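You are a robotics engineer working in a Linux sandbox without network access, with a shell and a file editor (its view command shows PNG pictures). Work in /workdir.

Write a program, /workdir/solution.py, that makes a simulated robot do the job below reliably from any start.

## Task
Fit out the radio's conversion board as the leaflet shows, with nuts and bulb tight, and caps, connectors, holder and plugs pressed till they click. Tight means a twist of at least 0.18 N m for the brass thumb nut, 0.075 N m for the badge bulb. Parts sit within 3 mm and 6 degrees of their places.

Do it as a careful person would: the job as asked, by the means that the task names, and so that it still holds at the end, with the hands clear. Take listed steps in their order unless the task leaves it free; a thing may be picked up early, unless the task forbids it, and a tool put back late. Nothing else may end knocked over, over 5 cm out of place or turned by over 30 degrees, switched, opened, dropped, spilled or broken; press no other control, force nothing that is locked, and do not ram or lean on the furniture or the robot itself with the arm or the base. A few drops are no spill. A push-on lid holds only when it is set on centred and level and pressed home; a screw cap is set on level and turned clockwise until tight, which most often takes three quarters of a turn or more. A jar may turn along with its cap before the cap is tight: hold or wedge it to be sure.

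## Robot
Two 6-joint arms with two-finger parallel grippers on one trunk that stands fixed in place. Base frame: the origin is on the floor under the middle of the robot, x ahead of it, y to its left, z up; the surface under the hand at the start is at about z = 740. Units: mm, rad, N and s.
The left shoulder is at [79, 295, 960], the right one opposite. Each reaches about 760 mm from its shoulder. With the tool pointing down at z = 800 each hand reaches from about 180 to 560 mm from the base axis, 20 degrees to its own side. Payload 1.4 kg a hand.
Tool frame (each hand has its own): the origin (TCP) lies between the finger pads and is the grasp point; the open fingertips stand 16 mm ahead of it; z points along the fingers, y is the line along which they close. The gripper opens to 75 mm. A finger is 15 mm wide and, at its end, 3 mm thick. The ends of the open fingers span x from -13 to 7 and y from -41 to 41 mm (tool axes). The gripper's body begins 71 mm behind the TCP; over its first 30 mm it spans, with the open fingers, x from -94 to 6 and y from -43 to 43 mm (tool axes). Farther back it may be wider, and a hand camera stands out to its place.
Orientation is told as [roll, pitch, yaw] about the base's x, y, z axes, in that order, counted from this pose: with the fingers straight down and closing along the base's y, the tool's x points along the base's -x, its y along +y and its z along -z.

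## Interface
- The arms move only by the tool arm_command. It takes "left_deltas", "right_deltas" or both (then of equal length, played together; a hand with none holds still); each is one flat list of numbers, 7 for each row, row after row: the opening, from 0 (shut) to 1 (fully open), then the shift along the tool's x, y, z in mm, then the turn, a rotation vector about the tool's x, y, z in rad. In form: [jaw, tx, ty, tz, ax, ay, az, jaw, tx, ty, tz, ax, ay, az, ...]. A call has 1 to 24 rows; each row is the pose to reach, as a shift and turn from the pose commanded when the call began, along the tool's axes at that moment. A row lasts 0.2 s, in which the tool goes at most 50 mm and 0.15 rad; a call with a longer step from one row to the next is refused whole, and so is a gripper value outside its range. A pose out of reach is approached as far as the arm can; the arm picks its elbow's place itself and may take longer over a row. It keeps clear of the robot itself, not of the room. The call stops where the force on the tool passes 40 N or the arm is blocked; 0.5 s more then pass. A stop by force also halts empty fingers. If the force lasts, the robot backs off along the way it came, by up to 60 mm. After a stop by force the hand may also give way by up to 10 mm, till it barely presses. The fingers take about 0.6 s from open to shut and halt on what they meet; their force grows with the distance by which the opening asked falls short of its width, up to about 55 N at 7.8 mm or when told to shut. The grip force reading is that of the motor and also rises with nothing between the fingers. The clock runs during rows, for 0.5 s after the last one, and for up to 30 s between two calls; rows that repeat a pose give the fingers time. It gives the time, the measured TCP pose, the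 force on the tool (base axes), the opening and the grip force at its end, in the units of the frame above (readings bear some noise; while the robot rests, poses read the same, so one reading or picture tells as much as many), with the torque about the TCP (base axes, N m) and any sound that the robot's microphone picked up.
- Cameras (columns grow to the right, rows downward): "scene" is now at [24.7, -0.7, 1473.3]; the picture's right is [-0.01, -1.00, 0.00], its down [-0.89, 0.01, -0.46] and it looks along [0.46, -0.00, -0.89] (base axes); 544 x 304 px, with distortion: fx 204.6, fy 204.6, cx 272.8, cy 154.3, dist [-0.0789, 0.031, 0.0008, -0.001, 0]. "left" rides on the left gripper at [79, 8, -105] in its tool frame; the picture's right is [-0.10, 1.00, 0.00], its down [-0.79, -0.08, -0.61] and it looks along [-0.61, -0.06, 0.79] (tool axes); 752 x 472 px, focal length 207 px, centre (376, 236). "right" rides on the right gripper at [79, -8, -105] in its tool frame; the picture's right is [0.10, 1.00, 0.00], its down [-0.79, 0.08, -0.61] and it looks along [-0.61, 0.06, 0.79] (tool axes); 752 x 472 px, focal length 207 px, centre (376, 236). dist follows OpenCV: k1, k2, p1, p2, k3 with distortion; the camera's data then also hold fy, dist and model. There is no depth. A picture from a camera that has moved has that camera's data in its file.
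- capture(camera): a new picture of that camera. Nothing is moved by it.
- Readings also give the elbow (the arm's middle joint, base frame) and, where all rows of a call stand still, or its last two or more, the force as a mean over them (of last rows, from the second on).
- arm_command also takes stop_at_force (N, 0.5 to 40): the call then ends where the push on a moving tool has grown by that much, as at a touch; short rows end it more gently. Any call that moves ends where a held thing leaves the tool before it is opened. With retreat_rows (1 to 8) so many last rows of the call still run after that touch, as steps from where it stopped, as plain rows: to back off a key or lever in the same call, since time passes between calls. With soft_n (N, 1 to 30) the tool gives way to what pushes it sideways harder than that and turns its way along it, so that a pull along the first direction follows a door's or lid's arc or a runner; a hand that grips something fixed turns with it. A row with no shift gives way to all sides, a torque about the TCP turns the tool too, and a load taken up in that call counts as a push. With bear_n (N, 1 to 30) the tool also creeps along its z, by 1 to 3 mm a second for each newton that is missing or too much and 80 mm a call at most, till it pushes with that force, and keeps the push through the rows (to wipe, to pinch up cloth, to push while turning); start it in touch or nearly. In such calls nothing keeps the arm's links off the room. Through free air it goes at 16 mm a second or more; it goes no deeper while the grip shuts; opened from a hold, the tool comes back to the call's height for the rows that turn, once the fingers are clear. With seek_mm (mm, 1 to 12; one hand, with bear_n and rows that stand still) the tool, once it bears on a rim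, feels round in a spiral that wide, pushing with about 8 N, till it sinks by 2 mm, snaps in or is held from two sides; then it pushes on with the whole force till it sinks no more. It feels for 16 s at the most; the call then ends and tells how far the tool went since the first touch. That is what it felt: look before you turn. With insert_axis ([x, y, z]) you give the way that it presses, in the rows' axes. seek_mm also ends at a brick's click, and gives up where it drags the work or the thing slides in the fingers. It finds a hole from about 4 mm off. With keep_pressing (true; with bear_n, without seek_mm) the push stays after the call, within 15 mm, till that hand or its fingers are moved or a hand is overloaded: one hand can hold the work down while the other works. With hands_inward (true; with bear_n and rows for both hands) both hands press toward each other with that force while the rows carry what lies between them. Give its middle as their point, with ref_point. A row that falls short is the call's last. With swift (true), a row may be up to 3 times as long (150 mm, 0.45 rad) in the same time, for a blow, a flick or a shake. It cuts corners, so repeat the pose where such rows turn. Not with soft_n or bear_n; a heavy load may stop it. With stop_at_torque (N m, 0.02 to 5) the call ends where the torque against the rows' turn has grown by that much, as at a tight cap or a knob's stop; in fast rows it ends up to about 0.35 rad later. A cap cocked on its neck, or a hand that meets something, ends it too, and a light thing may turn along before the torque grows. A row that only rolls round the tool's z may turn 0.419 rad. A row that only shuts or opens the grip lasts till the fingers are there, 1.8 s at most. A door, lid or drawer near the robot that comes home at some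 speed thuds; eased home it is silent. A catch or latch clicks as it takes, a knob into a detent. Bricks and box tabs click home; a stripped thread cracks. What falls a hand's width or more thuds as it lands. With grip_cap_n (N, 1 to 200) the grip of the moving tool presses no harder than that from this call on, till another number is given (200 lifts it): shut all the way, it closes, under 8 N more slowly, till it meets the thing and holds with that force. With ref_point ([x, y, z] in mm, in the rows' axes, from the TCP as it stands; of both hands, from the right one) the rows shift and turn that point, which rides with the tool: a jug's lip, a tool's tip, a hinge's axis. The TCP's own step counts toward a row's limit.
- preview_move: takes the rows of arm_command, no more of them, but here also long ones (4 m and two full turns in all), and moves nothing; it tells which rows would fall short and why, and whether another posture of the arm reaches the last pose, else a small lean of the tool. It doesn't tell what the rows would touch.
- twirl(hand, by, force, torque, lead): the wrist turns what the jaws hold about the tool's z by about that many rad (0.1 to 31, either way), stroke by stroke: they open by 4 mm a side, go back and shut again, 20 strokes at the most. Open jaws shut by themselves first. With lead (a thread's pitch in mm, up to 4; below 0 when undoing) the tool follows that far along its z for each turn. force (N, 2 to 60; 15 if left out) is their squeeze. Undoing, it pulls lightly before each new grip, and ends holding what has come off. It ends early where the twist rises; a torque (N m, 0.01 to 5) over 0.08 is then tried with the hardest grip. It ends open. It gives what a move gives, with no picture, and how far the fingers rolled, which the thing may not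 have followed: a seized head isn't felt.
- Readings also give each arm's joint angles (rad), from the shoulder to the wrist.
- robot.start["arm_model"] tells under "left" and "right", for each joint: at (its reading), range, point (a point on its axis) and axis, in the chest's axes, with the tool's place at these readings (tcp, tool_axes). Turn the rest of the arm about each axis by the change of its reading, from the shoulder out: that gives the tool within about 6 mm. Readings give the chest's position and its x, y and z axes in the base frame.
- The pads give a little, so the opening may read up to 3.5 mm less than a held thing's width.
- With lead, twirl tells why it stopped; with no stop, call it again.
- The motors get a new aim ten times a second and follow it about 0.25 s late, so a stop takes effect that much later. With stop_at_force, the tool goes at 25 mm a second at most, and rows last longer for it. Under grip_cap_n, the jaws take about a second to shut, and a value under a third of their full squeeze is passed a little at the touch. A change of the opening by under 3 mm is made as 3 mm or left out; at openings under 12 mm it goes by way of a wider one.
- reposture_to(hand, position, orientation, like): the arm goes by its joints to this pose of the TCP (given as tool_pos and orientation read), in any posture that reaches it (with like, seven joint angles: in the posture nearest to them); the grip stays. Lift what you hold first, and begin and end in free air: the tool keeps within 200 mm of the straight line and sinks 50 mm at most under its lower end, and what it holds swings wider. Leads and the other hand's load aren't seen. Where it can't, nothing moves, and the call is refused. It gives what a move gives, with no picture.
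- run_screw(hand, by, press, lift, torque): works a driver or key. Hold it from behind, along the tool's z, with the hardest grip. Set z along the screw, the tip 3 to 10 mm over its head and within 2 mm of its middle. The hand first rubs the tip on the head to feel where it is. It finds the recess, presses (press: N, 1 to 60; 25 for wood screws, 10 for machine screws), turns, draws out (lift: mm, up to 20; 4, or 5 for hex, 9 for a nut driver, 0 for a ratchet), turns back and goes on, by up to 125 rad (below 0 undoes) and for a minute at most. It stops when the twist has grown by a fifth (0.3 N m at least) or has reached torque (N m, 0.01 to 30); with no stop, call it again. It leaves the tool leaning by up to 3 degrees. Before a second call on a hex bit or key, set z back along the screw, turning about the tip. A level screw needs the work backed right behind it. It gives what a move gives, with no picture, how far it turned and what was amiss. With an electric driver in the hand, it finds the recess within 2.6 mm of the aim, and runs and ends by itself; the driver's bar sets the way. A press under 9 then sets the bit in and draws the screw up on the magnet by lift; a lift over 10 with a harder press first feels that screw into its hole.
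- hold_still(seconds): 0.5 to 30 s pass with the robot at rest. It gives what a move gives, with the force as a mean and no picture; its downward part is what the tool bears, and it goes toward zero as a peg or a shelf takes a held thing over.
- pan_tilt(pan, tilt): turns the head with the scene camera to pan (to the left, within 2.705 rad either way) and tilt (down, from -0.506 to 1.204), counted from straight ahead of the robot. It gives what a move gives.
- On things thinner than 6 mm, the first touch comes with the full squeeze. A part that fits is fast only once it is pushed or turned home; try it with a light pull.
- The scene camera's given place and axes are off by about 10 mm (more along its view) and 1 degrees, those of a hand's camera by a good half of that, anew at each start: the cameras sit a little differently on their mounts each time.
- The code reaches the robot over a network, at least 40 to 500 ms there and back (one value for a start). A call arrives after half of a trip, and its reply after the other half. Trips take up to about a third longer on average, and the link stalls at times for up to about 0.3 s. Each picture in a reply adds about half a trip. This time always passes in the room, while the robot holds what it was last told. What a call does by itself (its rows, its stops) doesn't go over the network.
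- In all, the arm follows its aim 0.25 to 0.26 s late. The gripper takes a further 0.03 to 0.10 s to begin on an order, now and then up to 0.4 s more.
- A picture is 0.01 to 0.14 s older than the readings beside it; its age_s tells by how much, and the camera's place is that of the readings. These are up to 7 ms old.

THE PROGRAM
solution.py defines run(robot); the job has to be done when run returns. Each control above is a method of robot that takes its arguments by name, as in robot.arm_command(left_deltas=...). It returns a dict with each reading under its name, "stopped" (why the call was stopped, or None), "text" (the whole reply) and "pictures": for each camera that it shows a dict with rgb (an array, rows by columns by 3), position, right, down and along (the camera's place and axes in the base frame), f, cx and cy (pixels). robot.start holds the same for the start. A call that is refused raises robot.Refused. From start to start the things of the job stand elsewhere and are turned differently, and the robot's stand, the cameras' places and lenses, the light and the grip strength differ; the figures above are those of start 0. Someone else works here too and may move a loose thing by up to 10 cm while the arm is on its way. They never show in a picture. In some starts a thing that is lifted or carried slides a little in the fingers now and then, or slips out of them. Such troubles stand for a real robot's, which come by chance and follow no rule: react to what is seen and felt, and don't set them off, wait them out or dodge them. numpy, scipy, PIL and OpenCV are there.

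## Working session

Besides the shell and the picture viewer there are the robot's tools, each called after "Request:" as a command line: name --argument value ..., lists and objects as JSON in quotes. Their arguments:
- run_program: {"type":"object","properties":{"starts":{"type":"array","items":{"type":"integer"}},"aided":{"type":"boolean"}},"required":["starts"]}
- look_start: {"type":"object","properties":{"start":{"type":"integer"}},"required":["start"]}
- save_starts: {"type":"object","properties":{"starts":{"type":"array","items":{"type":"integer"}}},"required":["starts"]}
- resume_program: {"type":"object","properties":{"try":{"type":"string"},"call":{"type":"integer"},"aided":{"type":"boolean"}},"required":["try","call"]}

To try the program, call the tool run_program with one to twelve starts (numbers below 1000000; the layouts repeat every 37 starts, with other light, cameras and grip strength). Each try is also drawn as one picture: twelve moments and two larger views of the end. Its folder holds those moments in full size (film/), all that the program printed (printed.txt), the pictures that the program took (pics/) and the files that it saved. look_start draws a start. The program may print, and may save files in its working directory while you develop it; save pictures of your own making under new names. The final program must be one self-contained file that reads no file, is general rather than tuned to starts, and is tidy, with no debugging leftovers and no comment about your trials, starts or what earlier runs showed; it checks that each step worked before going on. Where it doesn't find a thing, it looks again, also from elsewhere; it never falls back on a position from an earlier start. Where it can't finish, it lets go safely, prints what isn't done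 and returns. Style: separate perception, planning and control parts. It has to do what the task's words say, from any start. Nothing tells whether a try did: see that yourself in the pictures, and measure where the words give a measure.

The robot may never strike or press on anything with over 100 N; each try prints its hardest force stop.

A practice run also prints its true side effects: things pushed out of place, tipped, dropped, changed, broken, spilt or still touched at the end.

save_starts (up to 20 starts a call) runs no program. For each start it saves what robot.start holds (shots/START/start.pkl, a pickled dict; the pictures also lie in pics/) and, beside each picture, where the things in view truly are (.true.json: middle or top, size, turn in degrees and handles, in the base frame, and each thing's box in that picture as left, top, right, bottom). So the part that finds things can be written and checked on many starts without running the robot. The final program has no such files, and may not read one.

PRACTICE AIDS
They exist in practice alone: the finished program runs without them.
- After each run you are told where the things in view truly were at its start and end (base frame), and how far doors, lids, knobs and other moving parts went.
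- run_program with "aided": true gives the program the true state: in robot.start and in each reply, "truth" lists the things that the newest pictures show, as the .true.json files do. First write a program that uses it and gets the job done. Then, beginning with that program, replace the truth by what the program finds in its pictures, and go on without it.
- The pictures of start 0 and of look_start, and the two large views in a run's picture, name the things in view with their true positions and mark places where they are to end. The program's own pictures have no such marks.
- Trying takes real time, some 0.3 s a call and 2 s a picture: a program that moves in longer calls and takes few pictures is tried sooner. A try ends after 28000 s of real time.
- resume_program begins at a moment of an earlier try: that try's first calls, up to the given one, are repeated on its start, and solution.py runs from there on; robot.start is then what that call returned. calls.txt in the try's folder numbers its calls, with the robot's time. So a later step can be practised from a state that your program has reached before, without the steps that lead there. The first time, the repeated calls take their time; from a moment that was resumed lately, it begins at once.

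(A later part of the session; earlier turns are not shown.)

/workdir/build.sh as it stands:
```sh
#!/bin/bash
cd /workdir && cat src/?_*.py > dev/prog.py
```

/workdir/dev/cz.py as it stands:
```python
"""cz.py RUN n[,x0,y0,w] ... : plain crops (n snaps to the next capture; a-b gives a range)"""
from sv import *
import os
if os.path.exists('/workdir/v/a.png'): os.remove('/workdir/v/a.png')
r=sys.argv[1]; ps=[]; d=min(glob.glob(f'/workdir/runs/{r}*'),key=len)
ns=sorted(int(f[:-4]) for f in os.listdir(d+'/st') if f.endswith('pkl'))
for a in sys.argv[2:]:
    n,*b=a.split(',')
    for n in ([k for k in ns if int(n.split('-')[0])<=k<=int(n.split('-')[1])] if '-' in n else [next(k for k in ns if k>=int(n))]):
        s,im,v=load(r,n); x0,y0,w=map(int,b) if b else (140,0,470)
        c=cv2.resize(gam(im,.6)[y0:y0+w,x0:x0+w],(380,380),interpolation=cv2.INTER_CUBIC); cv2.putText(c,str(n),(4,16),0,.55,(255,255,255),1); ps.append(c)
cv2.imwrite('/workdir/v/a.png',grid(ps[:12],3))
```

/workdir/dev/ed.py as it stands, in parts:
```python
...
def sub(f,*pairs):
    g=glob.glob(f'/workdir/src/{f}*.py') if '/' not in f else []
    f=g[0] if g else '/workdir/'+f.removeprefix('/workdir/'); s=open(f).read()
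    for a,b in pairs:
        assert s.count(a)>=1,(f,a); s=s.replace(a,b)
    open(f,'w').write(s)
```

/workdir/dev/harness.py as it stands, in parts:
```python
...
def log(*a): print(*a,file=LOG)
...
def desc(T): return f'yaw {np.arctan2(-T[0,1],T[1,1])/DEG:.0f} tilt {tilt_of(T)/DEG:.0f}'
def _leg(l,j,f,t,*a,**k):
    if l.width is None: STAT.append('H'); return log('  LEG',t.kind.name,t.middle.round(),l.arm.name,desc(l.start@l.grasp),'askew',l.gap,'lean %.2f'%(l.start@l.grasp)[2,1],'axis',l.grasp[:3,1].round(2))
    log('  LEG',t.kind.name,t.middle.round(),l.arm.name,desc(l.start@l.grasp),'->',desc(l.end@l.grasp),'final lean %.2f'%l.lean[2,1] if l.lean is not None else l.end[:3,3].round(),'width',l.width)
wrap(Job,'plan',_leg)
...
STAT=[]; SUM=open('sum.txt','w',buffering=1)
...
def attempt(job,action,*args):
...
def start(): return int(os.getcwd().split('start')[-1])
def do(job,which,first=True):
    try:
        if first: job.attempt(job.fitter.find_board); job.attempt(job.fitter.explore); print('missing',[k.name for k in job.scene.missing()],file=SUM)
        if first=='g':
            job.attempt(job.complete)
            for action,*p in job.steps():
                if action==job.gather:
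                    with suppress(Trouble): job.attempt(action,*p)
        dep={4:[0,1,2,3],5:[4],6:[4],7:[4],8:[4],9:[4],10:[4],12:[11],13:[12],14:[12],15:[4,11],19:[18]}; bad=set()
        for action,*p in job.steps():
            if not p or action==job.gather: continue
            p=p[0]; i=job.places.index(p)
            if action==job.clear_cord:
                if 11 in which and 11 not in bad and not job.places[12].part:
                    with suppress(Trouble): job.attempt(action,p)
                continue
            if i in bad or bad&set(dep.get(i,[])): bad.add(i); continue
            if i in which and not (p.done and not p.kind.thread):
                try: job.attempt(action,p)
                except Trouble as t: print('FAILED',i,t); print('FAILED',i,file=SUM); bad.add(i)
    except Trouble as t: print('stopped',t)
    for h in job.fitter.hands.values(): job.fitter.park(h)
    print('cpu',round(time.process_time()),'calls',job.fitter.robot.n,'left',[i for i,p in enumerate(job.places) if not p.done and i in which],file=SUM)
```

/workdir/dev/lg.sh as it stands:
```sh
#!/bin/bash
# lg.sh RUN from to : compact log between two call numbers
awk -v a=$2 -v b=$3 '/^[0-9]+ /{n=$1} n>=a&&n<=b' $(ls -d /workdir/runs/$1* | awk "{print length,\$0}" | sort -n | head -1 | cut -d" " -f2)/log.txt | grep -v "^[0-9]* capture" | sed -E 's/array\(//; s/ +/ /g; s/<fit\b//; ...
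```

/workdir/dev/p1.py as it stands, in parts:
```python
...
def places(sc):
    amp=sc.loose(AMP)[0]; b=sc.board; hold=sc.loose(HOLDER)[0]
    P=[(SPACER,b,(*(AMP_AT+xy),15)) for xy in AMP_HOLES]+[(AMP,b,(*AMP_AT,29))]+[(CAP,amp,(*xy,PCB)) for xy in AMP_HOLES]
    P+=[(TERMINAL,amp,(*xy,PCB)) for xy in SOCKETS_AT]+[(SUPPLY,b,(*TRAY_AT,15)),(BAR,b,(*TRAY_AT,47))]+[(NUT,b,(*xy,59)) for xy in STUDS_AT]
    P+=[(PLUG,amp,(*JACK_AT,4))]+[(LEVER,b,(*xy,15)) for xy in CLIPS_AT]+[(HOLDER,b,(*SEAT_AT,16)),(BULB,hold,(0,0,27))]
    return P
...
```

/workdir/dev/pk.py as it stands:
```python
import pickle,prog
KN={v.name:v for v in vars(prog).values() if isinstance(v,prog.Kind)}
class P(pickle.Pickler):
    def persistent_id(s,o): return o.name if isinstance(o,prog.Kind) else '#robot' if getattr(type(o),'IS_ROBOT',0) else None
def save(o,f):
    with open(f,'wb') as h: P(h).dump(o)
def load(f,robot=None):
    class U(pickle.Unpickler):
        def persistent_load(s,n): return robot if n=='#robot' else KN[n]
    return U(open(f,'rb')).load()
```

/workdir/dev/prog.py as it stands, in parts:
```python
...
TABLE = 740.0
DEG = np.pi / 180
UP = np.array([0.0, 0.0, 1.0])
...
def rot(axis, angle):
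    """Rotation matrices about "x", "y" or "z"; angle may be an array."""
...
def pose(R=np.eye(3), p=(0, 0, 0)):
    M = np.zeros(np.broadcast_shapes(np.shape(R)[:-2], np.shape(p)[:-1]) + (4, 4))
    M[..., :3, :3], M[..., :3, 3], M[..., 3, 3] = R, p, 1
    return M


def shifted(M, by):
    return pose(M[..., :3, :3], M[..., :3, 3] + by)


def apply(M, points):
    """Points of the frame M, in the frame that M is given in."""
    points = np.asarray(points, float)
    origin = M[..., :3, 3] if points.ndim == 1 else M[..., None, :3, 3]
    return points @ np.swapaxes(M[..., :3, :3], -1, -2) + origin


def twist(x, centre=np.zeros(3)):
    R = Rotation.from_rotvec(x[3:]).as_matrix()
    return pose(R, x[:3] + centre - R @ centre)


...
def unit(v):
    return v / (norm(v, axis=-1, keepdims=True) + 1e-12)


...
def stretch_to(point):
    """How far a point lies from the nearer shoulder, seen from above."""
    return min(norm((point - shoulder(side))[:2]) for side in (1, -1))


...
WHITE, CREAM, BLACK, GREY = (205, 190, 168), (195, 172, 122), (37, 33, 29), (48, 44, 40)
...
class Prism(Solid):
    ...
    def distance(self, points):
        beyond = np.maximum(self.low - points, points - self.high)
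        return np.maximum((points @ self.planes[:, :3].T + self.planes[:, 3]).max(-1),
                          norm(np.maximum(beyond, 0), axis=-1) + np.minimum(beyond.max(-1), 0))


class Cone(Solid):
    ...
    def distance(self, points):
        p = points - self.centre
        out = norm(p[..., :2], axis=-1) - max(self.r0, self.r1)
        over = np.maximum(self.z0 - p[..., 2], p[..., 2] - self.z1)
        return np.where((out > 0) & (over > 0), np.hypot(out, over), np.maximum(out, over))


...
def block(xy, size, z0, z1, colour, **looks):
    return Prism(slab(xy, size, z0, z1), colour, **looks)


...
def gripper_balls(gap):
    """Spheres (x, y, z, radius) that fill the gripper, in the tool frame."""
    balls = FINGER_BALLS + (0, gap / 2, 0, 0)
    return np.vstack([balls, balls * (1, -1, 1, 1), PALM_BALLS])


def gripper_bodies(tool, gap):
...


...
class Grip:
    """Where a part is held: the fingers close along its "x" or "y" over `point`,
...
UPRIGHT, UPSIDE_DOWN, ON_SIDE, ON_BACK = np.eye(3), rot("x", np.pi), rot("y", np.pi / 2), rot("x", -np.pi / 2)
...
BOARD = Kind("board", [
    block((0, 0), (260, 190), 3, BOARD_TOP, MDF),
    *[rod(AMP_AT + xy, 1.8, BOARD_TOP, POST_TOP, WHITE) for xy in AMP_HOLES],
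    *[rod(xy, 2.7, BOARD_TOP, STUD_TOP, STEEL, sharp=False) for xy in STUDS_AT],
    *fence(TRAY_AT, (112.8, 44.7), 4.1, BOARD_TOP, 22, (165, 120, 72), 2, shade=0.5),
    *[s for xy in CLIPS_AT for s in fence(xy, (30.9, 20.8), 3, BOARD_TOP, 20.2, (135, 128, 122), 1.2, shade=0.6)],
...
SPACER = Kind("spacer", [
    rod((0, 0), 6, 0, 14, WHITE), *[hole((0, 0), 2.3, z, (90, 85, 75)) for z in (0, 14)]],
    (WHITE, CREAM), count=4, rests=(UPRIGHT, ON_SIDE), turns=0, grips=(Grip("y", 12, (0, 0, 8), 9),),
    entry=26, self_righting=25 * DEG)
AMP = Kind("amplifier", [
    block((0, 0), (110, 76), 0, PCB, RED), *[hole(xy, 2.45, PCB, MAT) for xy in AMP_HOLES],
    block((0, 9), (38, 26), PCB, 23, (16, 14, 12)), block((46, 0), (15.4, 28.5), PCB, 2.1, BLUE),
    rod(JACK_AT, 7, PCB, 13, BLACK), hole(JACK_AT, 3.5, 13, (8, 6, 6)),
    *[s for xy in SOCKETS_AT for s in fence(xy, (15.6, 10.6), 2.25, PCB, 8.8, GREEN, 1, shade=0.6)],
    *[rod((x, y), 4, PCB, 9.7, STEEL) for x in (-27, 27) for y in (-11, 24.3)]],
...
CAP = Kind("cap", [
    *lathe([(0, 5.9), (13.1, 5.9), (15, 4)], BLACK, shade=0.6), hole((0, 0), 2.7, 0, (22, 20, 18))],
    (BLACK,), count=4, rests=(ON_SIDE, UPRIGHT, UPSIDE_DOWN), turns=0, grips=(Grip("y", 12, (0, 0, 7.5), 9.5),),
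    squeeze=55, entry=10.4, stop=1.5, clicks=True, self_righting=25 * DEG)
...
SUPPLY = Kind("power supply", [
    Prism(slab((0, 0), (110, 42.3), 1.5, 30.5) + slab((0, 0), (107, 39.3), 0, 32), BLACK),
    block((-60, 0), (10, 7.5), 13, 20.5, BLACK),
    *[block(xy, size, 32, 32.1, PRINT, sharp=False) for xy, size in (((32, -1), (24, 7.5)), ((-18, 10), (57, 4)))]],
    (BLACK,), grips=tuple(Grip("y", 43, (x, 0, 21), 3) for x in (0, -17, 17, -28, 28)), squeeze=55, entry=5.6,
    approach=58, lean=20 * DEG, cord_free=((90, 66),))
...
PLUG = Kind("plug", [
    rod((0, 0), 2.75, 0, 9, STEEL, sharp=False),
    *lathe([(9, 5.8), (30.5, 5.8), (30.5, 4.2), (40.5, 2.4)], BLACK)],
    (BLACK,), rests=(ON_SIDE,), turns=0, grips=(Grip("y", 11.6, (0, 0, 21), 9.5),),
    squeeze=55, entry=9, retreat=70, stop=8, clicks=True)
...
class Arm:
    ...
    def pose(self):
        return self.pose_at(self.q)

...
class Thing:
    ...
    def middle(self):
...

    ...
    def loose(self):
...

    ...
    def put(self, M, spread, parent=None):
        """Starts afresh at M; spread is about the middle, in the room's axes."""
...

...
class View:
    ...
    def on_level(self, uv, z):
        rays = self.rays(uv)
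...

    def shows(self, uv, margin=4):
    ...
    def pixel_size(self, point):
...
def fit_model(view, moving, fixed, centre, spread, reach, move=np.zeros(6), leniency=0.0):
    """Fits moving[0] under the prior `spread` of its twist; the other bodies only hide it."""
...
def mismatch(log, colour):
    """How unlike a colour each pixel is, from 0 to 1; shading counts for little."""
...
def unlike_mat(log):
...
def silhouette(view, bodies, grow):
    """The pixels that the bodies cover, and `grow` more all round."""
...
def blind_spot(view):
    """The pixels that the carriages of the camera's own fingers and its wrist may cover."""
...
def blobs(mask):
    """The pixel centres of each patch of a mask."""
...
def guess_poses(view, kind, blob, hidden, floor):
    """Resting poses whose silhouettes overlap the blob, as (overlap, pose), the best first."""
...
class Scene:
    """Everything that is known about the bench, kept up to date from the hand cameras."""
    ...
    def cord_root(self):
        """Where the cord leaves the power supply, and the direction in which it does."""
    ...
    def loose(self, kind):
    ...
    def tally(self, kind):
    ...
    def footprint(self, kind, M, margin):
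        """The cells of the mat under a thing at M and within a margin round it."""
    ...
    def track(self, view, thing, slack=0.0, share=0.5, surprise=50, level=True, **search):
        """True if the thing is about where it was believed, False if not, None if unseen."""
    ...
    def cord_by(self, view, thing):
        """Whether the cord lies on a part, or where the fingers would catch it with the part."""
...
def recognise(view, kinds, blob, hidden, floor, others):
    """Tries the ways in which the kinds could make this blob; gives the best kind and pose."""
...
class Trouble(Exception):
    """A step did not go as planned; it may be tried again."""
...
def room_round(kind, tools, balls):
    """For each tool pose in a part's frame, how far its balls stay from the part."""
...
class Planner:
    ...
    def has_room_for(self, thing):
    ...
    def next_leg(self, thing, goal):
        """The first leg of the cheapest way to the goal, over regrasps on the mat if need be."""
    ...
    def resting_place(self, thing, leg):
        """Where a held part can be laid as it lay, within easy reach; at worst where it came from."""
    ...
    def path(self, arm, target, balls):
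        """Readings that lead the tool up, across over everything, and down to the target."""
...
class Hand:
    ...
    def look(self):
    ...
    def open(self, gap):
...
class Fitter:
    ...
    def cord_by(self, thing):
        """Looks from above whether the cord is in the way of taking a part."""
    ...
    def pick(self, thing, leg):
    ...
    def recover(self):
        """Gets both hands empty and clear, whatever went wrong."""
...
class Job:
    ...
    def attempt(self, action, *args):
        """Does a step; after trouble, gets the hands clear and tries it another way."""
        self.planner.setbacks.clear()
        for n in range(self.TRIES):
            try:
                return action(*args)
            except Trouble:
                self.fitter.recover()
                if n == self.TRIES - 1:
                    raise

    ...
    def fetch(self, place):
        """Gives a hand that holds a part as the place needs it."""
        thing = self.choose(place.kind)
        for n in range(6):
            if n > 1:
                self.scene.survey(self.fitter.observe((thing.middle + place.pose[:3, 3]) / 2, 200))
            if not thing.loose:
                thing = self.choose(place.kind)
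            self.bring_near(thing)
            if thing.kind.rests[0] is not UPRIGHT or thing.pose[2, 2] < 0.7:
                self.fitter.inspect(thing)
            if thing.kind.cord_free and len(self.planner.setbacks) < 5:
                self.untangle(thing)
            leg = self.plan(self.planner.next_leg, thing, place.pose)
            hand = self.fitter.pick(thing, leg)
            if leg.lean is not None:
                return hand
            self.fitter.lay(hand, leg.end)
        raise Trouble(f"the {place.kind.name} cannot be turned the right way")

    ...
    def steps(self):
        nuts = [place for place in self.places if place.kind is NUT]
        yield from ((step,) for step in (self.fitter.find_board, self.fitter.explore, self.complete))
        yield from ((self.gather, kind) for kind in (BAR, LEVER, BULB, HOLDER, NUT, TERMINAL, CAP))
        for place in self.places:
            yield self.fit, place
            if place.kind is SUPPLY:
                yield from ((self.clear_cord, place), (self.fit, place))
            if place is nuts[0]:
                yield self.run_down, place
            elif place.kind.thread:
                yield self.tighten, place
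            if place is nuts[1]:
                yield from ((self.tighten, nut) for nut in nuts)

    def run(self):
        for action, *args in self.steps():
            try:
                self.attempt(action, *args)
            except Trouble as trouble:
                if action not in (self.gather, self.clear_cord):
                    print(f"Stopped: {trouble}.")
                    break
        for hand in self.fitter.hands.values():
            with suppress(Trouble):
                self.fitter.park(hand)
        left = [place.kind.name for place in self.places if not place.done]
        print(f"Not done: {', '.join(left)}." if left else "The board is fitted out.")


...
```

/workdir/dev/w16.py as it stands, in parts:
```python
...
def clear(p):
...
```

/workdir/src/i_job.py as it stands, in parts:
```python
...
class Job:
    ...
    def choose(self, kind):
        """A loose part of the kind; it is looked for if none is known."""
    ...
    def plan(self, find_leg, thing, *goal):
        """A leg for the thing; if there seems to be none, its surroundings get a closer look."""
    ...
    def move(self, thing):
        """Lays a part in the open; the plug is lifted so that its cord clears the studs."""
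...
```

View /workdir/v/a.png

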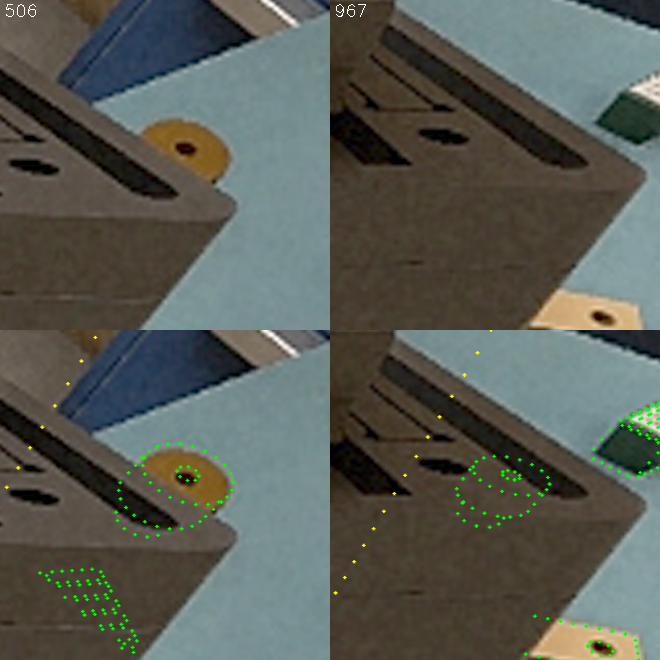

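```bash
cd /workdir && cp -r src src_040 && cat dev/ed.py && cd dev && python3 - <<'E'
import ed
ed.sub('b_m',
('TRUNK_FRONT, TRUNK_TOP, SHOULDER_RADIUS = 170.0,','TRUNK_FRONT, TRUNK_TOP, SHOULDER_RADIUS = 160.0,'),
('''ON_NECK_AND_RIM = rot("y", 49 * DEG)
''','''ON_NECK_AND_RIM, ON_PIN = rot("y", 49 * DEG), rot("y", np.array([70, 48]) * DEG)     # as a stiff cord may hold a plug
'''),
('(BLACK,), rests=(ON_SIDE,), turns=0, grips=(Grip("y", 11.6','(BLACK,), rests=(ON_SIDE, *ON_PIN), turns=0, grips=(Grip("y", 11.6'),
('''
LOOSE_KINDS = (''','''CORD_LANE = block((-237, 30), (214, 204), 0, 60, CORD)  # where cord and plug come to lie once the supply is in

AFTER_SUPPLY = (BAR, NUT, LEVER, HOLDER, BULB)
LOOSE_KINDS = ('''))
ed.sub('e_s',
('seen = own & ~silhouette(view, nearer, 2)','seen = own & ~silhouette(view, nearer, 2) & ~blind_spot(view)'),
('''    def floor_under(self, point):''','''    def off_lane(self, points):
        """How far points on the mat are from where the cord will lie."""
        return CORD_LANE.distance(apply(inv(self.board.pose), points[..., :2] @ np.eye(2, 3) + (TABLE + 30) * UP))

    def floor_under(self, point):'''))
ed.sub('f_p',
('''    """A step did not go as planned; it may be tried again."""
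''','''    """A step did not go as planned; it may be tried again."""

    def __init__(self, what, tool=None):
        super().__init__(what)
        self.tool = tool    # the tool pose that is to blame, if the hand did not get there
'''),
('''        self.reserved = []      # kinds that count as standing on the board
''','''        self.reserved = []      # kinds that count as standing on the board
        self.overlooked = []    # parts that count as gone
        self.booked = []        # kinds and poses for which room is kept on the mat
'''),
('if t not in but and not t.held]','if t not in [*but, *self.overlooked] and not t.held]'),
('''        scene = self.scene
        bare = scene.mat | scene.footprint(thing.kind, thing.pose, 10) & thing.loose
        for other in scene.things:
            if other is not thing:
                bare &= ~scene.footprint(other.kind, other.pose, 3)
''','''        scene, gone = self.scene, [thing, *self.overlooked]
        bare = reduce(np.logical_or, [scene.footprint(t.kind, t.pose, 10) for t in gone if t.loose], scene.mat.copy())
        for kind, M in [(t.kind, t.pose) for t in scene.things if t not in gone] + self.booked:
            bare &= ~scene.footprint(kind, M, 3)
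'''),
('(scene.CELLS[..., 0] > TRUNK_FRONT + 50)','(scene.CELLS[..., 0] > TRUNK_FRONT + 60)'),
('elif thing.kind in (BAR, NUT, LEVER, HOLDER, BULB):','elif thing.kind in AFTER_SUPPLY:'),
('''        the board, and the plug should hold the cord stretched out, clear of the bar and the nuts."""
        scene = self.scene
''','''        the board, the plug should hold the cord stretched out, and other parts keep out of its lane."""
        scene = self.scene
        if kind in AFTER_SUPPLY and CORD_ARCH not in self.reserved:
            gaps = scene.off_lane(spots[:, None, None, None] + apply(poses, kind.hull)[..., :2]).min(-1)
            return 1.5 * np.exp(-np.maximum(gaps, 0) / 12)
'''),
('''    def haul(self, thing):''','''    def leg_with_room(self, thing, goal):
        """The next leg as if the smaller parts were gone, and those of them that lie where it ends."""
        small = [t for t in self.scene.parts if t.loose and t.kind.grips and t.kind.radius < thing.kind.radius]
        try:
            self.overlooked = small
            leg = self.next_leg(thing, goal)
        finally:
            self.overlooked = []
        if leg.end is None:
            return leg, []
        needed, hand = self.scene.footprint(thing.kind, leg.end, 12), gripper_balls(leg.gap)
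        return leg, [t for t in small if (needed & self.scene.footprint(t.kind, t.pose, 0)).any()
                     or room_round(t.kind, inv(t.pose) @ np.array([leg.start, leg.end]) @ leg.grasp, hand).min() < 4]

    def haul(self, thing):'''),
('''        raise Trouble("no free path")''','''        raise Trouble("no free path", target)'''))
ed.sub('h_s',
('''        view = hand.look()
        if not scene.track(view, thing):
            thing.known = False''','''        scene.mat &= ~scene.footprint(thing.kind, thing.pose, 5)
        view = hand.look()
        if not scene.track(view, thing):
            thing.known = False'''),
('''    def recover(self):
        """Gets both hands empty and clear, whatever went wrong."""
        self.planner.setbacks.append(max(self.hands.values(), key=lambda hand: not hand.parked).arm.pose)
''','''    def recover(self, trouble):
        """Gets both hands empty and clear, whatever went wrong."""
        busy = max(self.hands.values(), key=lambda hand: not hand.parked)
        self.planner.setbacks.append(busy.arm.pose if trouble.tool is None else trouble.tool)
        self.planner.booked.clear()
'''))
ed.sub('i_j',
('''            except Trouble:
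                self.fitter.recover()''','''            except Trouble as trouble:
                self.fitter.recover(trouble)'''),
('''    def clear_cord(self, place):''','''    def clear_lane(self, kind):
        """Moves the parts of a kind from where the supply's cord will come to lie."""
        for thing in self.scene.loose(kind):
            if thing.loose and self.scene.off_lane(apply(thing.pose, kind.corners)).min() < 0:
                self.move(thing)

    def make_room(self, thing, place):
        """Moves smaller parts off a spot that a regrasp needs, and gives the leg to it."""
        leg, parts = self.plan(self.planner.leg_with_room, thing, place.pose)
        self.planner.booked += [(thing.kind, leg.end)] * bool(parts)
        for part in parts:
            self.move(part)
        self.planner.booked.clear()
        return leg

    def clear_cord(self, place):'''),
('''        for _ in range(3):
            if not self.fitter.cord_by(thing):
                return
            plug = None if len(self.planner.setbacks) % 3 == 2 else self.choose(PLUG)
            self.move(plug if plug and self.planner.has_room_for(plug) else thing)
''','''        for n in range(2):
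            if not self.fitter.cord_by(thing):
                return
            plug = None if len(self.planner.setbacks) % 2 > n - 1 > -2 else self.choose(PLUG)
            self.move(plug if plug and self.planner.has_room_for(plug) else thing)
'''))
E
grep -n "def untangle" -A 12 ../src/i_job.py
```

```text
import glob
def sub(f,*pairs):
    g=glob.glob(f'/workdir/src/{f}*.py') if '/' not in f else []
    f=g[0] if g else '/workdir/'+f.removeprefix('/workdir/'); s=open(f).read()
    for a,b in pairs:
        assert s.count(a)>=1,(f,a); s=s.replace(a,b)
    open(f,'w').write(s)
157:    def untangle(self, thing):
158-        """Gets the cord away from a part that is to be taken, by moving the plug or else the part."""
159-        for n in range(2):
160-            if not self.fitter.cord_by(thing):
161-                return
162-            plug = None if len(self.planner.setbacks) % 2 > n - 1 > -2 else self.choose(PLUG)
163-            self.move(plug if plug and self.planner.has_room_for(plug) else thing)
164-
165-    def fetch(self, place):
166-        """Gives a hand that holds a part as the place needs it."""
167-        thing = self.choose(place.kind)
168-        for n in range(6):
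169-            if n > 1:
```

```bash
cd /workdir/dev && python3 - <<'E'
import ed
ed.sub('h_s',('''        self.planner.booked.clear()
''',''))
ed.sub('f_p',('''        for kind, M in [(t.kind, t.pose) for t in scene.things if t not in gone] + self.booked:
            bare &= ~scene.footprint(kind, M, 3)
''','''        for other in scene.things:
            if other not in gone:
                bare &= ~scene.footprint(other.kind, self.booked.get(other, other.pose), 3)
                bare &= ~scene.footprint(other.kind, other.pose, 3)
'''),
('self.booked = []        # kinds and poses for which room is kept on the mat','self.booked = {}        # parts, and the poses in which room is kept for them on the mat'),
('''                bare &= ~scene.footprint(other.kind, self.booked.get(other, other.pose), 3)
                bare &= ~scene.footprint(other.kind, other.pose, 3)
''','''                bare &= ~scene.footprint(other.kind, other.pose, 3)
            if other not in gone and other in self.booked:
                bare &= ~scene.footprint(other.kind, self.booked[other], 25)
'''),
('''            return leg, []
''','''            return leg, []
        self.booked[thing] = leg.end
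'''))
ed.sub('i_j',
('''        self.planner.setbacks.clear()
''','''        self.planner.setbacks, self.planner.booked = [], {}
'''),
('''    def make_room(self, thing, place):
        """Moves smaller parts off a spot that a regrasp needs, and gives the leg to it."""
        leg, parts = self.plan(self.planner.leg_with_room, thing, place.pose)
        self.planner.booked += [(thing.kind, leg.end)] * bool(parts)
        for part in parts:
            self.move(part)
        self.planner.booked.clear()
        return leg

''',''),
('''        """Gets the cord away from a part that is to be taken, by moving the plug or else the part."""
        for n in range(2):''','''        """Gets the cord away from a part that is to be taken, by moving the plug or else the part."""
        for _ in range(2):'''),
('''            plug = None if len(self.planner.setbacks) % 2 > n - 1 > -2 else self.choose(PLUG)
            self.move(plug if plug and self.planner.has_room_for(plug) else thing)
''','''            plug = None if len(self.planner.setbacks) % 2 else self.choose(PLUG)
            self.move(plug if plug and self.planner.has_room_for(plug) else thing)
        if thing.kind is not SUPPLY and self.fitter.cord_by(thing):
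            raise Trouble(f"the cord lies on the {thing.kind.name}")
'''),
('if thing.kind.cord_free and len(self.planner.setbacks) < 5:','if thing.kind.cord_free and len(self.planner.setbacks) < 6:'),
('''            hand = self.fitter.pick(thing, leg)
            if leg.lean''','''            if n and leg.end is None:
                leg, in_the_way = self.plan(self.planner.leg_with_room, thing, place.pose)
                for part in in_the_way:
                    self.move(part)
            hand = self.fitter.pick(thing, leg)
            if leg.lean'''),
('''        for place in self.places:
            yield self.fit, place
            if place.kind is SUPPLY:''','''        for place in self.places:
            if place.kind is SUPPLY:
                yield from ((self.clear_lane, kind) for kind in AFTER_SUPPLY)
            yield self.fit, place
            if place.kind is SUPPLY:'''),
('if action not in (self.gather, self.clear_cord):','if action not in (self.gather, self.clear_lane, self.clear_cord):'))
ed.sub('dev/harness.py',
('''def _leg(l,j,f,t,*a,**k):
''','''def _leg(l,j,f,t,*a,**k):
    if isinstance(l,tuple): l,ps=l; STAT.append(f'ROOM{len(ps)}'); log('  ROOM',[(p.kind.name,p.middle.round()) for p in ps])
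'''),
('''            if not p or action==job.gather: continue
''','''            if not p or action==job.gather: continue
            if action==job.clear_lane:
                if 11 in which and not job.places[11].part:
                    with suppress(Trouble): job.attempt(action,*p)
                continue
'''))
ed.sub('dev/pk.py',('''    return U(open(f,'rb')).load()''','''    job=U(open(f,'rb')).load()
    if hasattr(job,'planner'): job.planner.__dict__.setdefault('overlooked',[]); job.planner.__dict__.setdefault('booked',{})
    return job'''))
E
cd .. && ./build.sh && cd dev && cat > c22.py <<'E'
from harness import *
class R: start=None; n=0
job=pk.load('/workdir/runs/040_start25/ck1005.pkl',R()); sc=job.scene; pl=job.planner; pl.setbacks=[]
t=sc.loose(AMP)[0]; t0=time.time()
l,ps=pl.leg_with_room(t,job.places[4].pose); print(time.time()-t0,l.arm.name,l.end[:3,3],desc(l.start@l.grasp),desc(l.end@l.grasp),[(p.kind.name,p.middle.round()) for p in ps])
for p in ps:
    h=pl.haul(p); h.width=20; print(p.kind.name,h.arm.name,pl.resting_place(p,h)[:3,3])
job=pk.load('/workdir/runs/040_start27/ck141.pkl',R()); sc=job.scene; pl=job.planner; pl.setbacks=[]
t=min(sc.loose(SPACER),key=lambda t:t.middle[0]); print(t.middle)
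for i in range(4):
    l=pl.next_leg(t,job.places[2].pose); g=l.start@l.grasp; print(l.arm.name,desc(g),l.end is not None and l.end[:3,3],l.lean is not None, l.arm.pose[:3,3])
    try: pl.path(l.arm,shifted(g,30*UP),gripper_balls(l.gap)); print('ok')
    except Trouble as e: print(e)
    pl.setbacks.append(shifted(g,30*UP))
E
python3 c22.py
```

```text
1.447467565536499 right [420. 175. 740.] yaw 10 tilt 40 yaw 90 tilt 40 [('lever connector', array([423., 234., 747.])), ('terminal block', array([433., 151., 747.]))]
lever connector left [435. 385. 740.]
terminal block left [455.19 325.27 746.55]
[ 197.53 -117.37  747.21]
left yaw 30 tilt -30 [317.39 203.31 754.97] True [285.82 481.24 996.26]
ok
left yaw 45 tilt -30 [317.39 203.31 754.97] True [285.82 481.24 996.26]
ok
left yaw -165 tilt 45 [317.39 203.31 754.97] True [285.82 481.24 996.26]
ok
right yaw -75 tilt -30 [380.   -90.   740.05] False [373.22 100.83 800.36]
ok
```

```bash
cd /workdir && cut -c1-400 runs/040_start20/sum.txt | tail -18; cut -c1-400 runs/040_start30/sum.txt | tail -14;  cut -c1-400 runs/040_start26/sum.txt | tail -24; ls runs/040_start20/*.pkl | sed 's/.*ck//' | sort -n | tr '\n' ' '
```

```text
fit 10 terminal block 448 l
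fit 11 power supply 496 H l s [525: the power supply is not where it was] s [539: the power supply is not where it was] [545: the power supply is not where it was] s [563: the power supply is not where it was] s [581: the power supply is not held right] l ^ m m m m m m [649: the power supply does not go in] l ^
clear_cord 11 power supply 684
fit 12 clamp bar 687
fit 13 thumb nut 711 CORD H ~ ~ l
run_down 13 thumb nut 757 4.25
fit 14 thumb nut 846
tighten 14 thumb nut 873 6.31
tighten 13 thumb nut 968 6.02
tighten 14 thumb nut 1018 6.50
fit 15 plug 1036 s [1047: the plug is not where it was] s [1064: the plug is not where it was] s [1080: the plug is not where it was] s [1095: the plug is not where it was] s [1113: the plug is not where it was] s [1131: the plug is not where it was] s [1148: the plug is not where it was] s [1165: the plug is not where it was]
FAILED 15
fit 16 lever connector 1167
fit 17 lever connector 1189 m
fit 18 lamp holder 1230 [1265: the lamp holder is not in its place] [1278: the board is not where it was] ~ l
fit 19 bulb 1319
tighten 19 bulb 1349 2.25
cpu 170 calls 1403 left [15]
fit 13 thumb nut 573
run_down 13 thumb nut 599 4.25
fit 14 thumb nut 684
tighten 14 thumb nut 710 6.35
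tighten 13 thumb nut 826 6.02
tighten 14 thumb nut 878 6.35
fit 15 plug 895 s [901: the plug is not where it was] s H ~ l [932: the plug is not where it was] s [955: the plug is not where it was] s [963: the plug is not where it was] s [973: the plug is not where it was] s [982: the plug is not where it was] s [991: the plug is not where it was] s l [1021: the plug is not where it was]
FAILED 15
fit 16 lever connector 1023
fit 17 lever connector 1048
fit 18 lamp holder 1074 l
fit 19 bulb 1121 ~ m m m m
tighten 19 bulb 1178 2.50
cpu 125 calls 1226 left [15]
missing []
gather thumb nut 30 H l
fit 0 spacer 47
fit 1 spacer 70
fit 2 spacer 93
fit 3 spacer 113
fit 4 amplifier 135
fit 5 cap 155 ~ l l r r l
fit 6 cap 245 r l
fit 7 cap 293 r r r r r r r r r r [353: no cap is to be found] r r r r r r r [415: no cap is to be found] r r r r r r [470: no cap is to be found] r r r s H l [547: move stopped: stopped in row 4 (left hand): the arm was blocked (hand ] l [560: the cap is not where it was] l m
fit 8 cap 619 l [642: the cap is not where it was] s
fit 9 terminal block 677 l l
fit 10 terminal block 743 l
fit 11 power supply 786
clear_cord 11 power supply 809 s
fit 12 clamp bar 823 CORD H l CORD H l CORD H l m [913: the clamp bar is not in its place] CORD s H [922: the plug cannot be taken as planned] CORD H ~ l [944: the clamp bar is not where it was] r r r r r [995: no clamp bar is to be found] r r r [1039: no clamp bar is to be found] r r [1082: no clamp bar is to be found] r s [1122: the clamp bar is not in its place] [1135: the clamp bar is not in i
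FAILED 12
fit 15 plug 1137 [1139: the plug is not where it was] s l l l
fit 16 lever connector 1247
fit 17 lever connector 1278 m
fit 18 lamp holder 1320 ~ l
fit 19 bulb 1364 ~
tighten 19 bulb 1387 2.27
cpu 259 calls 1427 left [12, 13, 14]
4.pkl 31.pkl 54.pkl 91.pkl 116.pkl 140.pkl 164.pkl 213.pkl 280.pkl 335.pkl 394.pkl 448.pkl 496.pkl 684.pkl 687.pkl 711.pkl 757.pkl 846.pkl 873.pkl 968.pkl 1018.pkl 1036.pkl 1167.pkl 1189.pkl 1230.pkl 1319.pkl 1349.pkl 1402.pkl 
```

```bash
cd /workdir/dev && cat > c23.py <<'E'
# offline: survey for the plug in stored pictures
from harness import *
import sv
class R: start=None; n=0
run,ck=sys.argv[1],sys.argv[2]
job=pk.load(f'/workdir/runs/{run}/ck{ck}.pkl',R()); sc=job.scene
ps=[]
for n in sys.argv[3:]:
    s,im,v=sv.load(run,n)
    hidden=np.zeros(v.size[::-1],bool); others=[(pk.KN[k].solids,M) for k,M,h in s['things'] if k!='plug']+gripper_bodies(s['tool'],s['gap'])
    hidden=silhouette(v,[(BOARD.solids[1:],M) if so is BOARD.solids else (so,M) for so,M in others],2)
    hidden|=np.maximum.accumulate(silhouette(v,[(so[-1:],M) for so,M in gripper_bodies(s['tool'],s['gap'])],16))
    un=mismatch(v.log,BLACK); st=unlike_mat(v.log)
    for blob in blobs((un<0.9)&(un<st)&~hidden):
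        spot=v.on_level(blob.mean(0),750)
        if norm(spot-sc.cord_root[0])<250 and v.pixel_size(spot)<1.3 and len(blob)>60:
            m=recognise(v,[PLUG],blob,hidden,sc.floor_under(spot),others)
            if m:
                M=m[1]; mid=apply(M,PLUG.middle)
                f=fit_model(v,[(PLUG.solids,M)],others,mid,np.diag(np.square([3,3,.2,.6*DEG,.6*DEG,10*DEG])),5,np.zeros(6),0.8)
                g=fit_model(v,[(PLUG.solids,M)],others,mid,np.diag(np.square([3,3,3,8*DEG,8*DEG,8*DEG])),8,np.zeros(6),0.8)
                print(n,mid.round(),'pitch',(np.arcsin(M[2,2])/DEG).round(),'yaw',(np.arctan2(M[1,2],M[0,2])/DEG).round(),'px %.2f'%v.pixel_size(spot),f and f'share {f.share:.2f}',g and f'free {g.share:.2f} pitch {np.arcsin((twist(g.move,mid)@M)[2,2])/DEG:.0f}','sight',unit(mid-v.eye).round(2))
            else: print(n,'none',spot.round(),len(blob))
E
ls ../runs/040_start20/st/*.pkl | sed 's/.*\///; s/.pkl//' | sort -n | awk '$1>1036&&$1<1085' | xargs python3 c23.py 040_start20 1036;  ls ../runs/040_start30/st/*.pkl | sed 's/.*\///; s/.pkl//' | sort -n | awk '$1>932&&$1<985' | xargs python3 c23.py 040_start30 895
```

```text
1038 [444. 211. 756.] pitch 42.0 yaw -3.0 px 0.84 share 0.70 free 0.69 pitch 42 sight [-0.69  0.06 -0.72]
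1040 [449. 213. 756.] pitch 42.0 yaw -3.0 px 0.83 share 0.60 free 0.85 pitch 28 sight [-0.48  0.09 -0.87]
1042 none [452. 137. 750.] 78
1042 [447. 212. 756.] pitch 42.0 yaw 56.0 px 0.75 share 0.57 free 0.65 pitch 44 sight [-0.7  -0.31 -0.64]
1045 [446. 212. 756.] pitch 42.0 yaw -99.0 px 1.13 share 0.65 free 0.63 pitch 40 sight [-0.45  0.5  -0.74]
1047 [446. 213. 756.] pitch 42.0 yaw 9.0 px 0.47 share 0.59 free 0.85 pitch 27 sight [-0.1  -0.34 -0.93]
1051 [448. 214. 756.] pitch 42.0 yaw -8.0 px 1.00 share 0.58 free 0.92 pitch 27 sight [-0.32  0.26 -0.91]
1054 [452. 212. 756.] pitch 42.0 yaw -8.0 px 0.84 share 0.65 free 0.69 pitch 43 sight [-0.68  0.07 -0.73]
1056 [449. 213. 756.] pitch 42.0 yaw -2.0 px 0.84 share 0.55 free 0.85 pitch 27 sight [-0.48  0.09 -0.87]
1058 [446. 211. 756.] pitch 42.0 yaw 55.0 px 0.74 share 0.66 free 0.65 pitch 42 sight [-0.71 -0.32 -0.62]
1061 [446. 212. 756.] pitch 42.0 yaw -95.0 px 1.13 share 0.60 free 0.67 pitch 40 sight [-0.46  0.5  -0.74]
1064 [443. 212. 756.] pitch 42.0 yaw -1.0 px 0.47 share 0.66 free 0.97 pitch 30 sight [ 0.53  0.04 -0.85]
1068 [448. 212. 756.] pitch 42.0 yaw -5.0 px 0.99 share 0.66 free 0.79 pitch 28 sight [-0.31  0.16 -0.94]
1070 [442. 212. 756.] pitch 42.0 yaw 5.0 px 0.74 share 0.65 free 0.66 pitch 43 sight [-0.7  -0.06 -0.71]
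1072 [451. 214. 756.] pitch 42.0 yaw -9.0 px 0.84 share 0.55 free 0.80 pitch 28 sight [-0.49  0.22 -0.84]
1074 none [451. 136. 750.] 110
1074 [447. 212. 756.] pitch 42.0 yaw 55.0 px 0.74 share 0.72 free 0.68 pitch 44 sight [-0.71 -0.31 -0.64]
1080 [444. 211. 756.] pitch 42.0 yaw -8.0 px 0.44 share 0.64 free 0.91 pitch 28 sight [ 0.19  0.41 -0.89]
1084 [446. 212. 756.] pitch 42.0 yaw -151.0 px 1.01 share 0.46 free 0.59 pitch 49 sight [-0.31  0.28 -0.91]
936 none [450.  87. 750.] 214
936 none [596. 129. 750.] 1829
936 none [489. 149. 750.] 1332
936 none [474. 196. 750.] 67
936 [437. 198. 756.] pitch 42.0 yaw -57.0 px 1.08 share 0.80 free 0.82 pitch 39 sight [-0.29  0.41 -0.86]
936 none [571. 206. 750.] 424
936 none [605. 199. 750.] 203
936 [509. 209. 756.] pitch 42.0 yaw -96.0 px 1.14 share 0.74 free 0.75 pitch 43 sight [ 0.02  0.47 -0.88]
936 [518. 232. 756.] pitch 42.0 yaw -78.0 px 1.19 share 0.67 free 0.74 pitch 39 sight [ 0.06  0.54 -0.84]
939 [462.  92. 771.] pitch 42.0 yaw -108.0 px 1.10 share 0.56 free 0.58 pitch 45 sight [ 0.19  0.62 -0.76]
948 none [556. -17. 750.] 164
953 [518. 232. 756.] pitch 42.0 yaw -77.0 px 1.13 share 0.76 free 0.69 pitch 40 sight [-0.38 -0.16 -0.91]
955 [517. 234. 756.] pitch 42.0 yaw -80.0 px 0.52 share 0.75 free 0.82 pitch 37 sight [ 0.43  0.15 -0.89]
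959 [519. 234. 756.] pitch 42.0 yaw -79.0 px 1.05 share 0.78 free 0.85 pitch 37 sight [ 0.25  0.23 -0.94]
961 [518. 232. 756.] pitch 42.0 yaw -78.0 px 0.79 share 0.86 free 0.83 pitch 37 sight [-0.19 -0.09 -0.98]
963 [518. 234. 756.] pitch 42.0 yaw -78.0 px 0.55 share 0.50 free 0.73 pitch 38 sight [ 0.05  0.23 -0.97]
967 [517. 233. 756.] pitch 42.0 yaw -79.0 px 1.06 share 0.85 free 0.85 pitch 38 sight [ 0.23  0.2  -0.95]
969 [518. 233. 756.] pitch 42.0 yaw -78.0 px 0.52 share 0.82 free 0.82 pitch 42 sight [ 0.17 -0.28 -0.95]
969 none [446.  -6. 750.] 92
971 [517. 236. 756.] pitch 42.0 yaw -79.0 px 0.77 share 0.80 free 0.81 pitch 39 sight [ 0.3  -0.39 -0.87]
973 none [520. 226. 750.] 1245
977 none [733.  42. 750.] 318
977 [517. 235. 756.] pitch 42.0 yaw -79.0 px 0.89 share 0.68 free 0.76 pitch 38 sight [ 0.15  0.26 -0.95]
980 [518. 233. 756.] pitch 42.0 yaw -78.0 px 0.85 share 0.88 free 0.86 pitch 38 sight [-0.23  0.09 -0.97]
982 [517. 234. 756.] pitch 42.0 yaw -80.0 px 0.66 share 0.86 free 0.85 pitch 36 sight [ 0.41 -0.06 -0.91]
```

```bash
cd /workdir/dev && python3 - <<'E'
import ed
ed.sub('b_m',
('''ON_NECK_AND_RIM, ON_PIN = rot("y", 49 * DEG), rot("y", np.array([70, 48]) * DEG)     # as a stiff cord may hold a plug
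''','''ON_NECK_AND_RIM = rot("y", 49 * DEG)
ON_PIN = rot("y", np.array([67, 50]) * DEG)     # a plug whose stiff cord holds its tail up
'''))
ed.sub('e_s',
('''    AT_REST = np.array([20, 20, 0.2, 0.6 * DEG, 0.6 * DEG, 20 * DEG])
''',''),
('thing.put(M, self.AT_REST)','thing.put(M, at_rest(thing.kind, M, 20, 20 * DEG))'),
('''        spread = np.diag(np.square([slack, slack, 1, 1 * DEG, 1 * DEG, 12 * DEG]))
''','''        spread = np.diag(np.square(np.maximum(at_rest(kind, M, slack, 12 * DEG), (0, 0, 1, DEG, DEG, 0))))
'''),
('''def settled(kind, M, floor=TABLE):''','''def at_rest(kind, M, shift, turn):
    """The spread of a thing's pose that rests at about M; a plug on its pin may lean more or less."""
    rise, lean = (2.0, 9 * DEG) if kind is PLUG and M[2, 2] > 0.15 else (0.2, 0.6 * DEG)
    return np.array([shift, shift, rise, lean, lean, turn])


def settled(kind, M, floor=TABLE):'''))
ed.sub('h_s',
('''        thing.put(settled(thing.kind, thing.pose, scene.floor_under(thing.middle)),
                  [3, 3, 0.2, 0.6 * DEG, 0.6 * DEG, 6 * DEG])
''','''        rest = settled(thing.kind, thing.pose, scene.floor_under(thing.middle))
        thing.put(rest, at_rest(thing.kind, rest, 3, 6 * DEG))
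        thing.inspected &= thing.kind is not PLUG
'''))
ed.sub('i_j',('''            thing.put(last, Scene.AT_REST)
''','''            thing.put(last, at_rest(kind, last, 20, 20 * DEG))
'''))
E
cd ..; ./build.sh; grep -n AT_REST src/*.py; cd dev;  ls ../runs/040_start20/st/*.pkl | sed 's/.*\///; s/.pkl//' | sort -n | awk '$1>1036&&$1<1085' | xargs python3 c23.py 040_start20 1036 | cut -c1-100
cat > c24.py <<'E'
# black blobs in early pictures: with and without the plug's pitched rests
from harness import *
import sv,glob
out=[]
for st in map(int,sys.argv[1:]):
    run=f'040_start{st}'; ns=sorted(int(f.split('/')[-1][:-4]) for f in glob.glob(f'../runs/{run}/st/*.pkl'))
    final=sv.load(run,[n for n in ns if n<60][-1])[0]['things']
    for n in [n for n in ns if n<32]:
        s,im,v=sv.load(run,n); others=[(pk.KN[k].solids,M) for k,M,h in final if k not in('plug','cap','open fingers')]+gripper_bodies(s['tool'],s['gap'])
        hidden=silhouette(v,others,2)|np.maximum.accumulate(silhouette(v,[(so[-1:],M) for so,M in gripper_bodies(s['tool'],s['gap'])],16))
        un=mismatch(v.log,BLACK); sr=unlike_mat(v.log); B=[M for k,M,h in final if k=='board'][0]
        for blob in blobs((un<0.9)&(un<sr)&~hidden):
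            spot=v.on_level(blob.mean(0),750); x,y=spot[:2]-B[:2,3]
            if v.pixel_size(spot)<1.9 and -290<x<250 and -545<y<480 and stretch_to(spot)<745 and v.shows(blob,2).all():
                r=[]
                for rests in ((ON_SIDE,),(ON_SIDE,*ON_PIN)):
                    PLUG.rests=rests; m=recognise(v,[PLUG,CAP],blob,hidden,TABLE,others); r.append(m and m[0].name+('^' if m[0] is PLUG and m[1][2,2]>0.1 else ''))
                near=[k for k,M,h in final if norm(apply(M,pk.KN[k].middle)-spot)<18]
                out.append((near[0] if near else '-',*r))
import collections
for k,n in sorted(collections.Counter(out).items(),key=str): print(k,n)
E
time python3 c24.py 20 21 22 23 24 26 29 31
```

```text
1038 [443. 212. 750.] pitch 23.0 yaw -0.0 px 0.84 share 0.74 free 0.85 pitch 27 sight [-0.69  0.06 -
1040 [443. 213. 750.] pitch 23.0 yaw 0.0 px 0.83 share 0.71 free 0.87 pitch 27 sight [-0.49  0.08 -0
1042 none [452. 137. 750.] 78
1042 [451. 209. 755.] pitch 40.0 yaw 27.0 px 0.75 share 0.52 free 0.69 pitch 43 sight [-0.69 -0.32 -
1045 [443. 215. 750.] pitch 23.0 yaw 0.0 px 1.13 share 0.75 free 0.75 pitch 26 sight [-0.45  0.5  -0
1047 [444. 211. 750.] pitch 23.0 yaw -0.0 px 0.47 share 0.72 free 0.87 pitch 26 sight [-0.1  -0.34 -
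1051 [444. 215. 750.] pitch 23.0 yaw 0.0 px 1.00 share 0.77 free 0.79 pitch 25 sight [-0.32  0.26 -0
1054 [450. 214. 755.] pitch 40.0 yaw -16.0 px 0.84 share 0.50 free 0.72 pitch 44 sight [-0.68  0.08 
1056 [444. 213. 750.] pitch 23.0 yaw 0.0 px 0.84 share 0.72 free 0.80 pitch 26 sight [-0.49  0.08 -0
1058 [440. 208. 750.] pitch 23.0 yaw -3.0 px 0.74 share 0.58 free 0.77 pitch 26 sight [-0.71 -0.32 -
1061 [444. 217. 750.] pitch 23.0 yaw 1.0 px 1.13 share 0.81 free 0.76 pitch 26 sight [-0.46  0.5  -0
1064 [446. 212. 750.] pitch 23.0 yaw 0.0 px 0.47 share 0.68 free 0.96 pitch 25 sight [ 0.52  0.04 -0
1068 [445. 213. 750.] pitch 23.0 yaw 0.0 px 0.99 share 0.70 free 0.81 pitch 25 sight [-0.32  0.16 -0
1070 [444. 212. 755.] pitch 40.0 yaw 2.0 px 0.74 share 0.67 free 0.70 pitch 39 sight [-0.69 -0.06 -0
1072 [445. 215. 750.] pitch 23.0 yaw 0.0 px 0.84 share 0.79 free 0.86 pitch 26 sight [-0.5   0.22 -0
1074 none [451. 136. 750.] 110
1074 [441. 209. 750.] pitch 23.0 yaw -2.0 px 0.74 share 0.61 free 0.81 pitch 26 sight [-0.71 -0.31 -
1080 [445. 214. 750.] pitch 23.0 yaw 1.0 px 0.44 share 0.57 free 0.86 pitch 27 sight [ 0.19  0.41 -0
1084 [444. 213. 750.] pitch 23.0 yaw 0.0 px 1.01 share 0.75 free 0.72 pitch 25 sight [-0.31  0.28 -0
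('-', 'cap', 'cap') 26
('-', 'cap', 'plug^') 6
('-', 'plug', 'plug') 4
('-', 'plug', 'plug^') 1
('-', None, 'plug^') 2
('-', None, None) 276
('cap', 'cap', 'cap') 104
('cap', 'cap', 'plug^') 11
('cap', None, None) 8
('plug', 'cap', 'cap') 1
('plug', 'plug', 'plug') 29
('plug', 'plug', 'plug^') 2
('plug', None, None) 1
('spacer', None, None) 7
real	0m48.218s
user	0m48.064s
sys	0m0.084s
```

```bash
cd /workdir/dev && python3 - <<'E'
import ed
ed.sub('e_s',
('at_large = [k for k in LOOSE_KINDS if self.loose(k) or k in wanted]','at_large = [k for k in LOOSE_KINDS if self.tally(k) - len(self.loose(k)) < k.count]'),
('''    guesses = [(score, kind, M) for kind in kinds for score, M in guess_poses(view, kind, blob, hidden, floor)]
''','''    guesses = [(score, kind, M) for kind in kinds for score, M in guess_poses(view, kind, blob, hidden, floor)
               if not (on_pin(kind, M) and CAP in kinds)]   # end on, the two are too much alike
'''),
('''def at_rest(kind, M, shift, turn):''','''def on_pin(kind, M):
    return kind is PLUG and M[2, 2] > 0.15


def at_rest(kind, M, shift, turn):'''),
('(2.0, 9 * DEG) if kind is PLUG and M[2, 2] > 0.15 else','(2.0, 9 * DEG) if on_pin(kind, M) else'))
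E
cd ..; ./build.sh; dev/lg.sh 040_start20 496 684 170 | grep -E "LEG|TROUBLE|STEP|CORD|LEAD|REVIEW|RESTS|MISSED|seen"; cd dev;  python3 cz.py 040_start20 498 505 512 514 525 538 545 563 579 600 612 630
```

```text
 RESTS [-0.35 0.4 0.4 0.02 0.31 -0.03] 
STEP fit 11 power supply
 CORD False
 LEG power supply [652. 280. 756.] left yaw -118 tilt -20 askew 75.0 lean 0.13 axis [0.18 0.97 0.13]
 CORD False
 LEG power supply [489. 328. 756.] left yaw -17 tilt 35 -> yaw -89 tilt 35 final lean 0.17 width 43
 TROUBLE the power supply is not where it was
 CORD False
 LEG power supply [510. 325. 756.] left yaw -17 tilt 0 -> yaw 91 tilt 0 final lean 0.26 width 43
 TROUBLE the power supply is not where it was
 CORD False
 LEG power supply [505. 326. 756.] left yaw -17 tilt 35 -> yaw -89 tilt 35 final lean 0.17 width 43
 TROUBLE the power supply is not where it was
 CORD False
 LEG power supply [509. 325. 756.] left yaw -17 tilt 20 -> yaw -89 tilt 20 final lean 0.26 width 43
 TROUBLE the power supply is not where it was
 CORD False
 LEG power supply [506. 326. 756.] left yaw -17 tilt 15 -> yaw -89 tilt 15 final lean 0.26 width 43
 TROUBLE the power supply is not held right
 LEG power supply [558. 434. 756.] left yaw 15 tilt 35 -> yaw -89 tilt 35 final lean 0.17 width 43
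 LEAD IN
 seen [-2. 0.3 20.4 9.7 0. 0.2] slid [2.1 -0.2 0.1] sd [0.2 0.6] 
 seen [-0. 3.5 16. 10.4 -0. 0.1] slid [2.1 -0.3 0.1] sd [0.2 0.6] 
 MISSED [-0.3 0.48] next [0. -0.5]
 seen [-1.4 1.6 13.9 9.7 0.2 0. ] slid [2.1 -0.3 0.1] sd [0.2 0.6] 
 MISSED [1.14 0.59] next [-0.5 -1. ]
 seen [-1.5 1.5 10.9 9.9 0.3 0.4] slid [2.2 -0.4 0.2] sd [0.2 0.6] 
 MISSED [1.23 0.77] next [-0.5 -1.5]
 seen [-1.6 1.3 10.9 10.1 0.2 0.5] slid [2.2 -0.4 0.3] sd [0.2 0.5] 
 MISSED [-0.41 -0.85] next [0. -2.]
 seen [-0.4 1.3 13.1 10.1 -0.2 0.2] slid [2.3 -0.4 0.3] sd [0.2 0.5] 
 MISSED [-0.07 -1.81] next [-1. 2.]
 seen [0.3 1.5 12.3 10. -1.1 0.2] slid [2.3 -0.5 0.4] sd [0.2 0.5] 
 MISSED [-0.61 2.71] next [-2. 0.]
 TROUBLE the power supply does not go in
 LEG power supply [609. 413. 756.] left yaw -16 tilt 20 -> yaw -89 tilt 20 final lean 0.26 width 43
 LEAD IN
 seen [-0.9 2.3 26.2 15.3 0.1 0.2] slid [-0.3 -0.4 0.1] sd [0.2 0.6] 
 seen [-1. 2.5 15.1 15.1 0.1 0.3] slid [-0.3 -0.4 0.2] sd [0.2 0.6] 
 seen [0.1 2.4 5.1 15.1 -0.1 0.1] slid [-0.4 -0.4 0.2] sd [0.2 0.6] 
 RESTS [-0.56 -0.2 0.19 -0.62 0.46 0.19] 
STEP clear_cord 11 power supply
```

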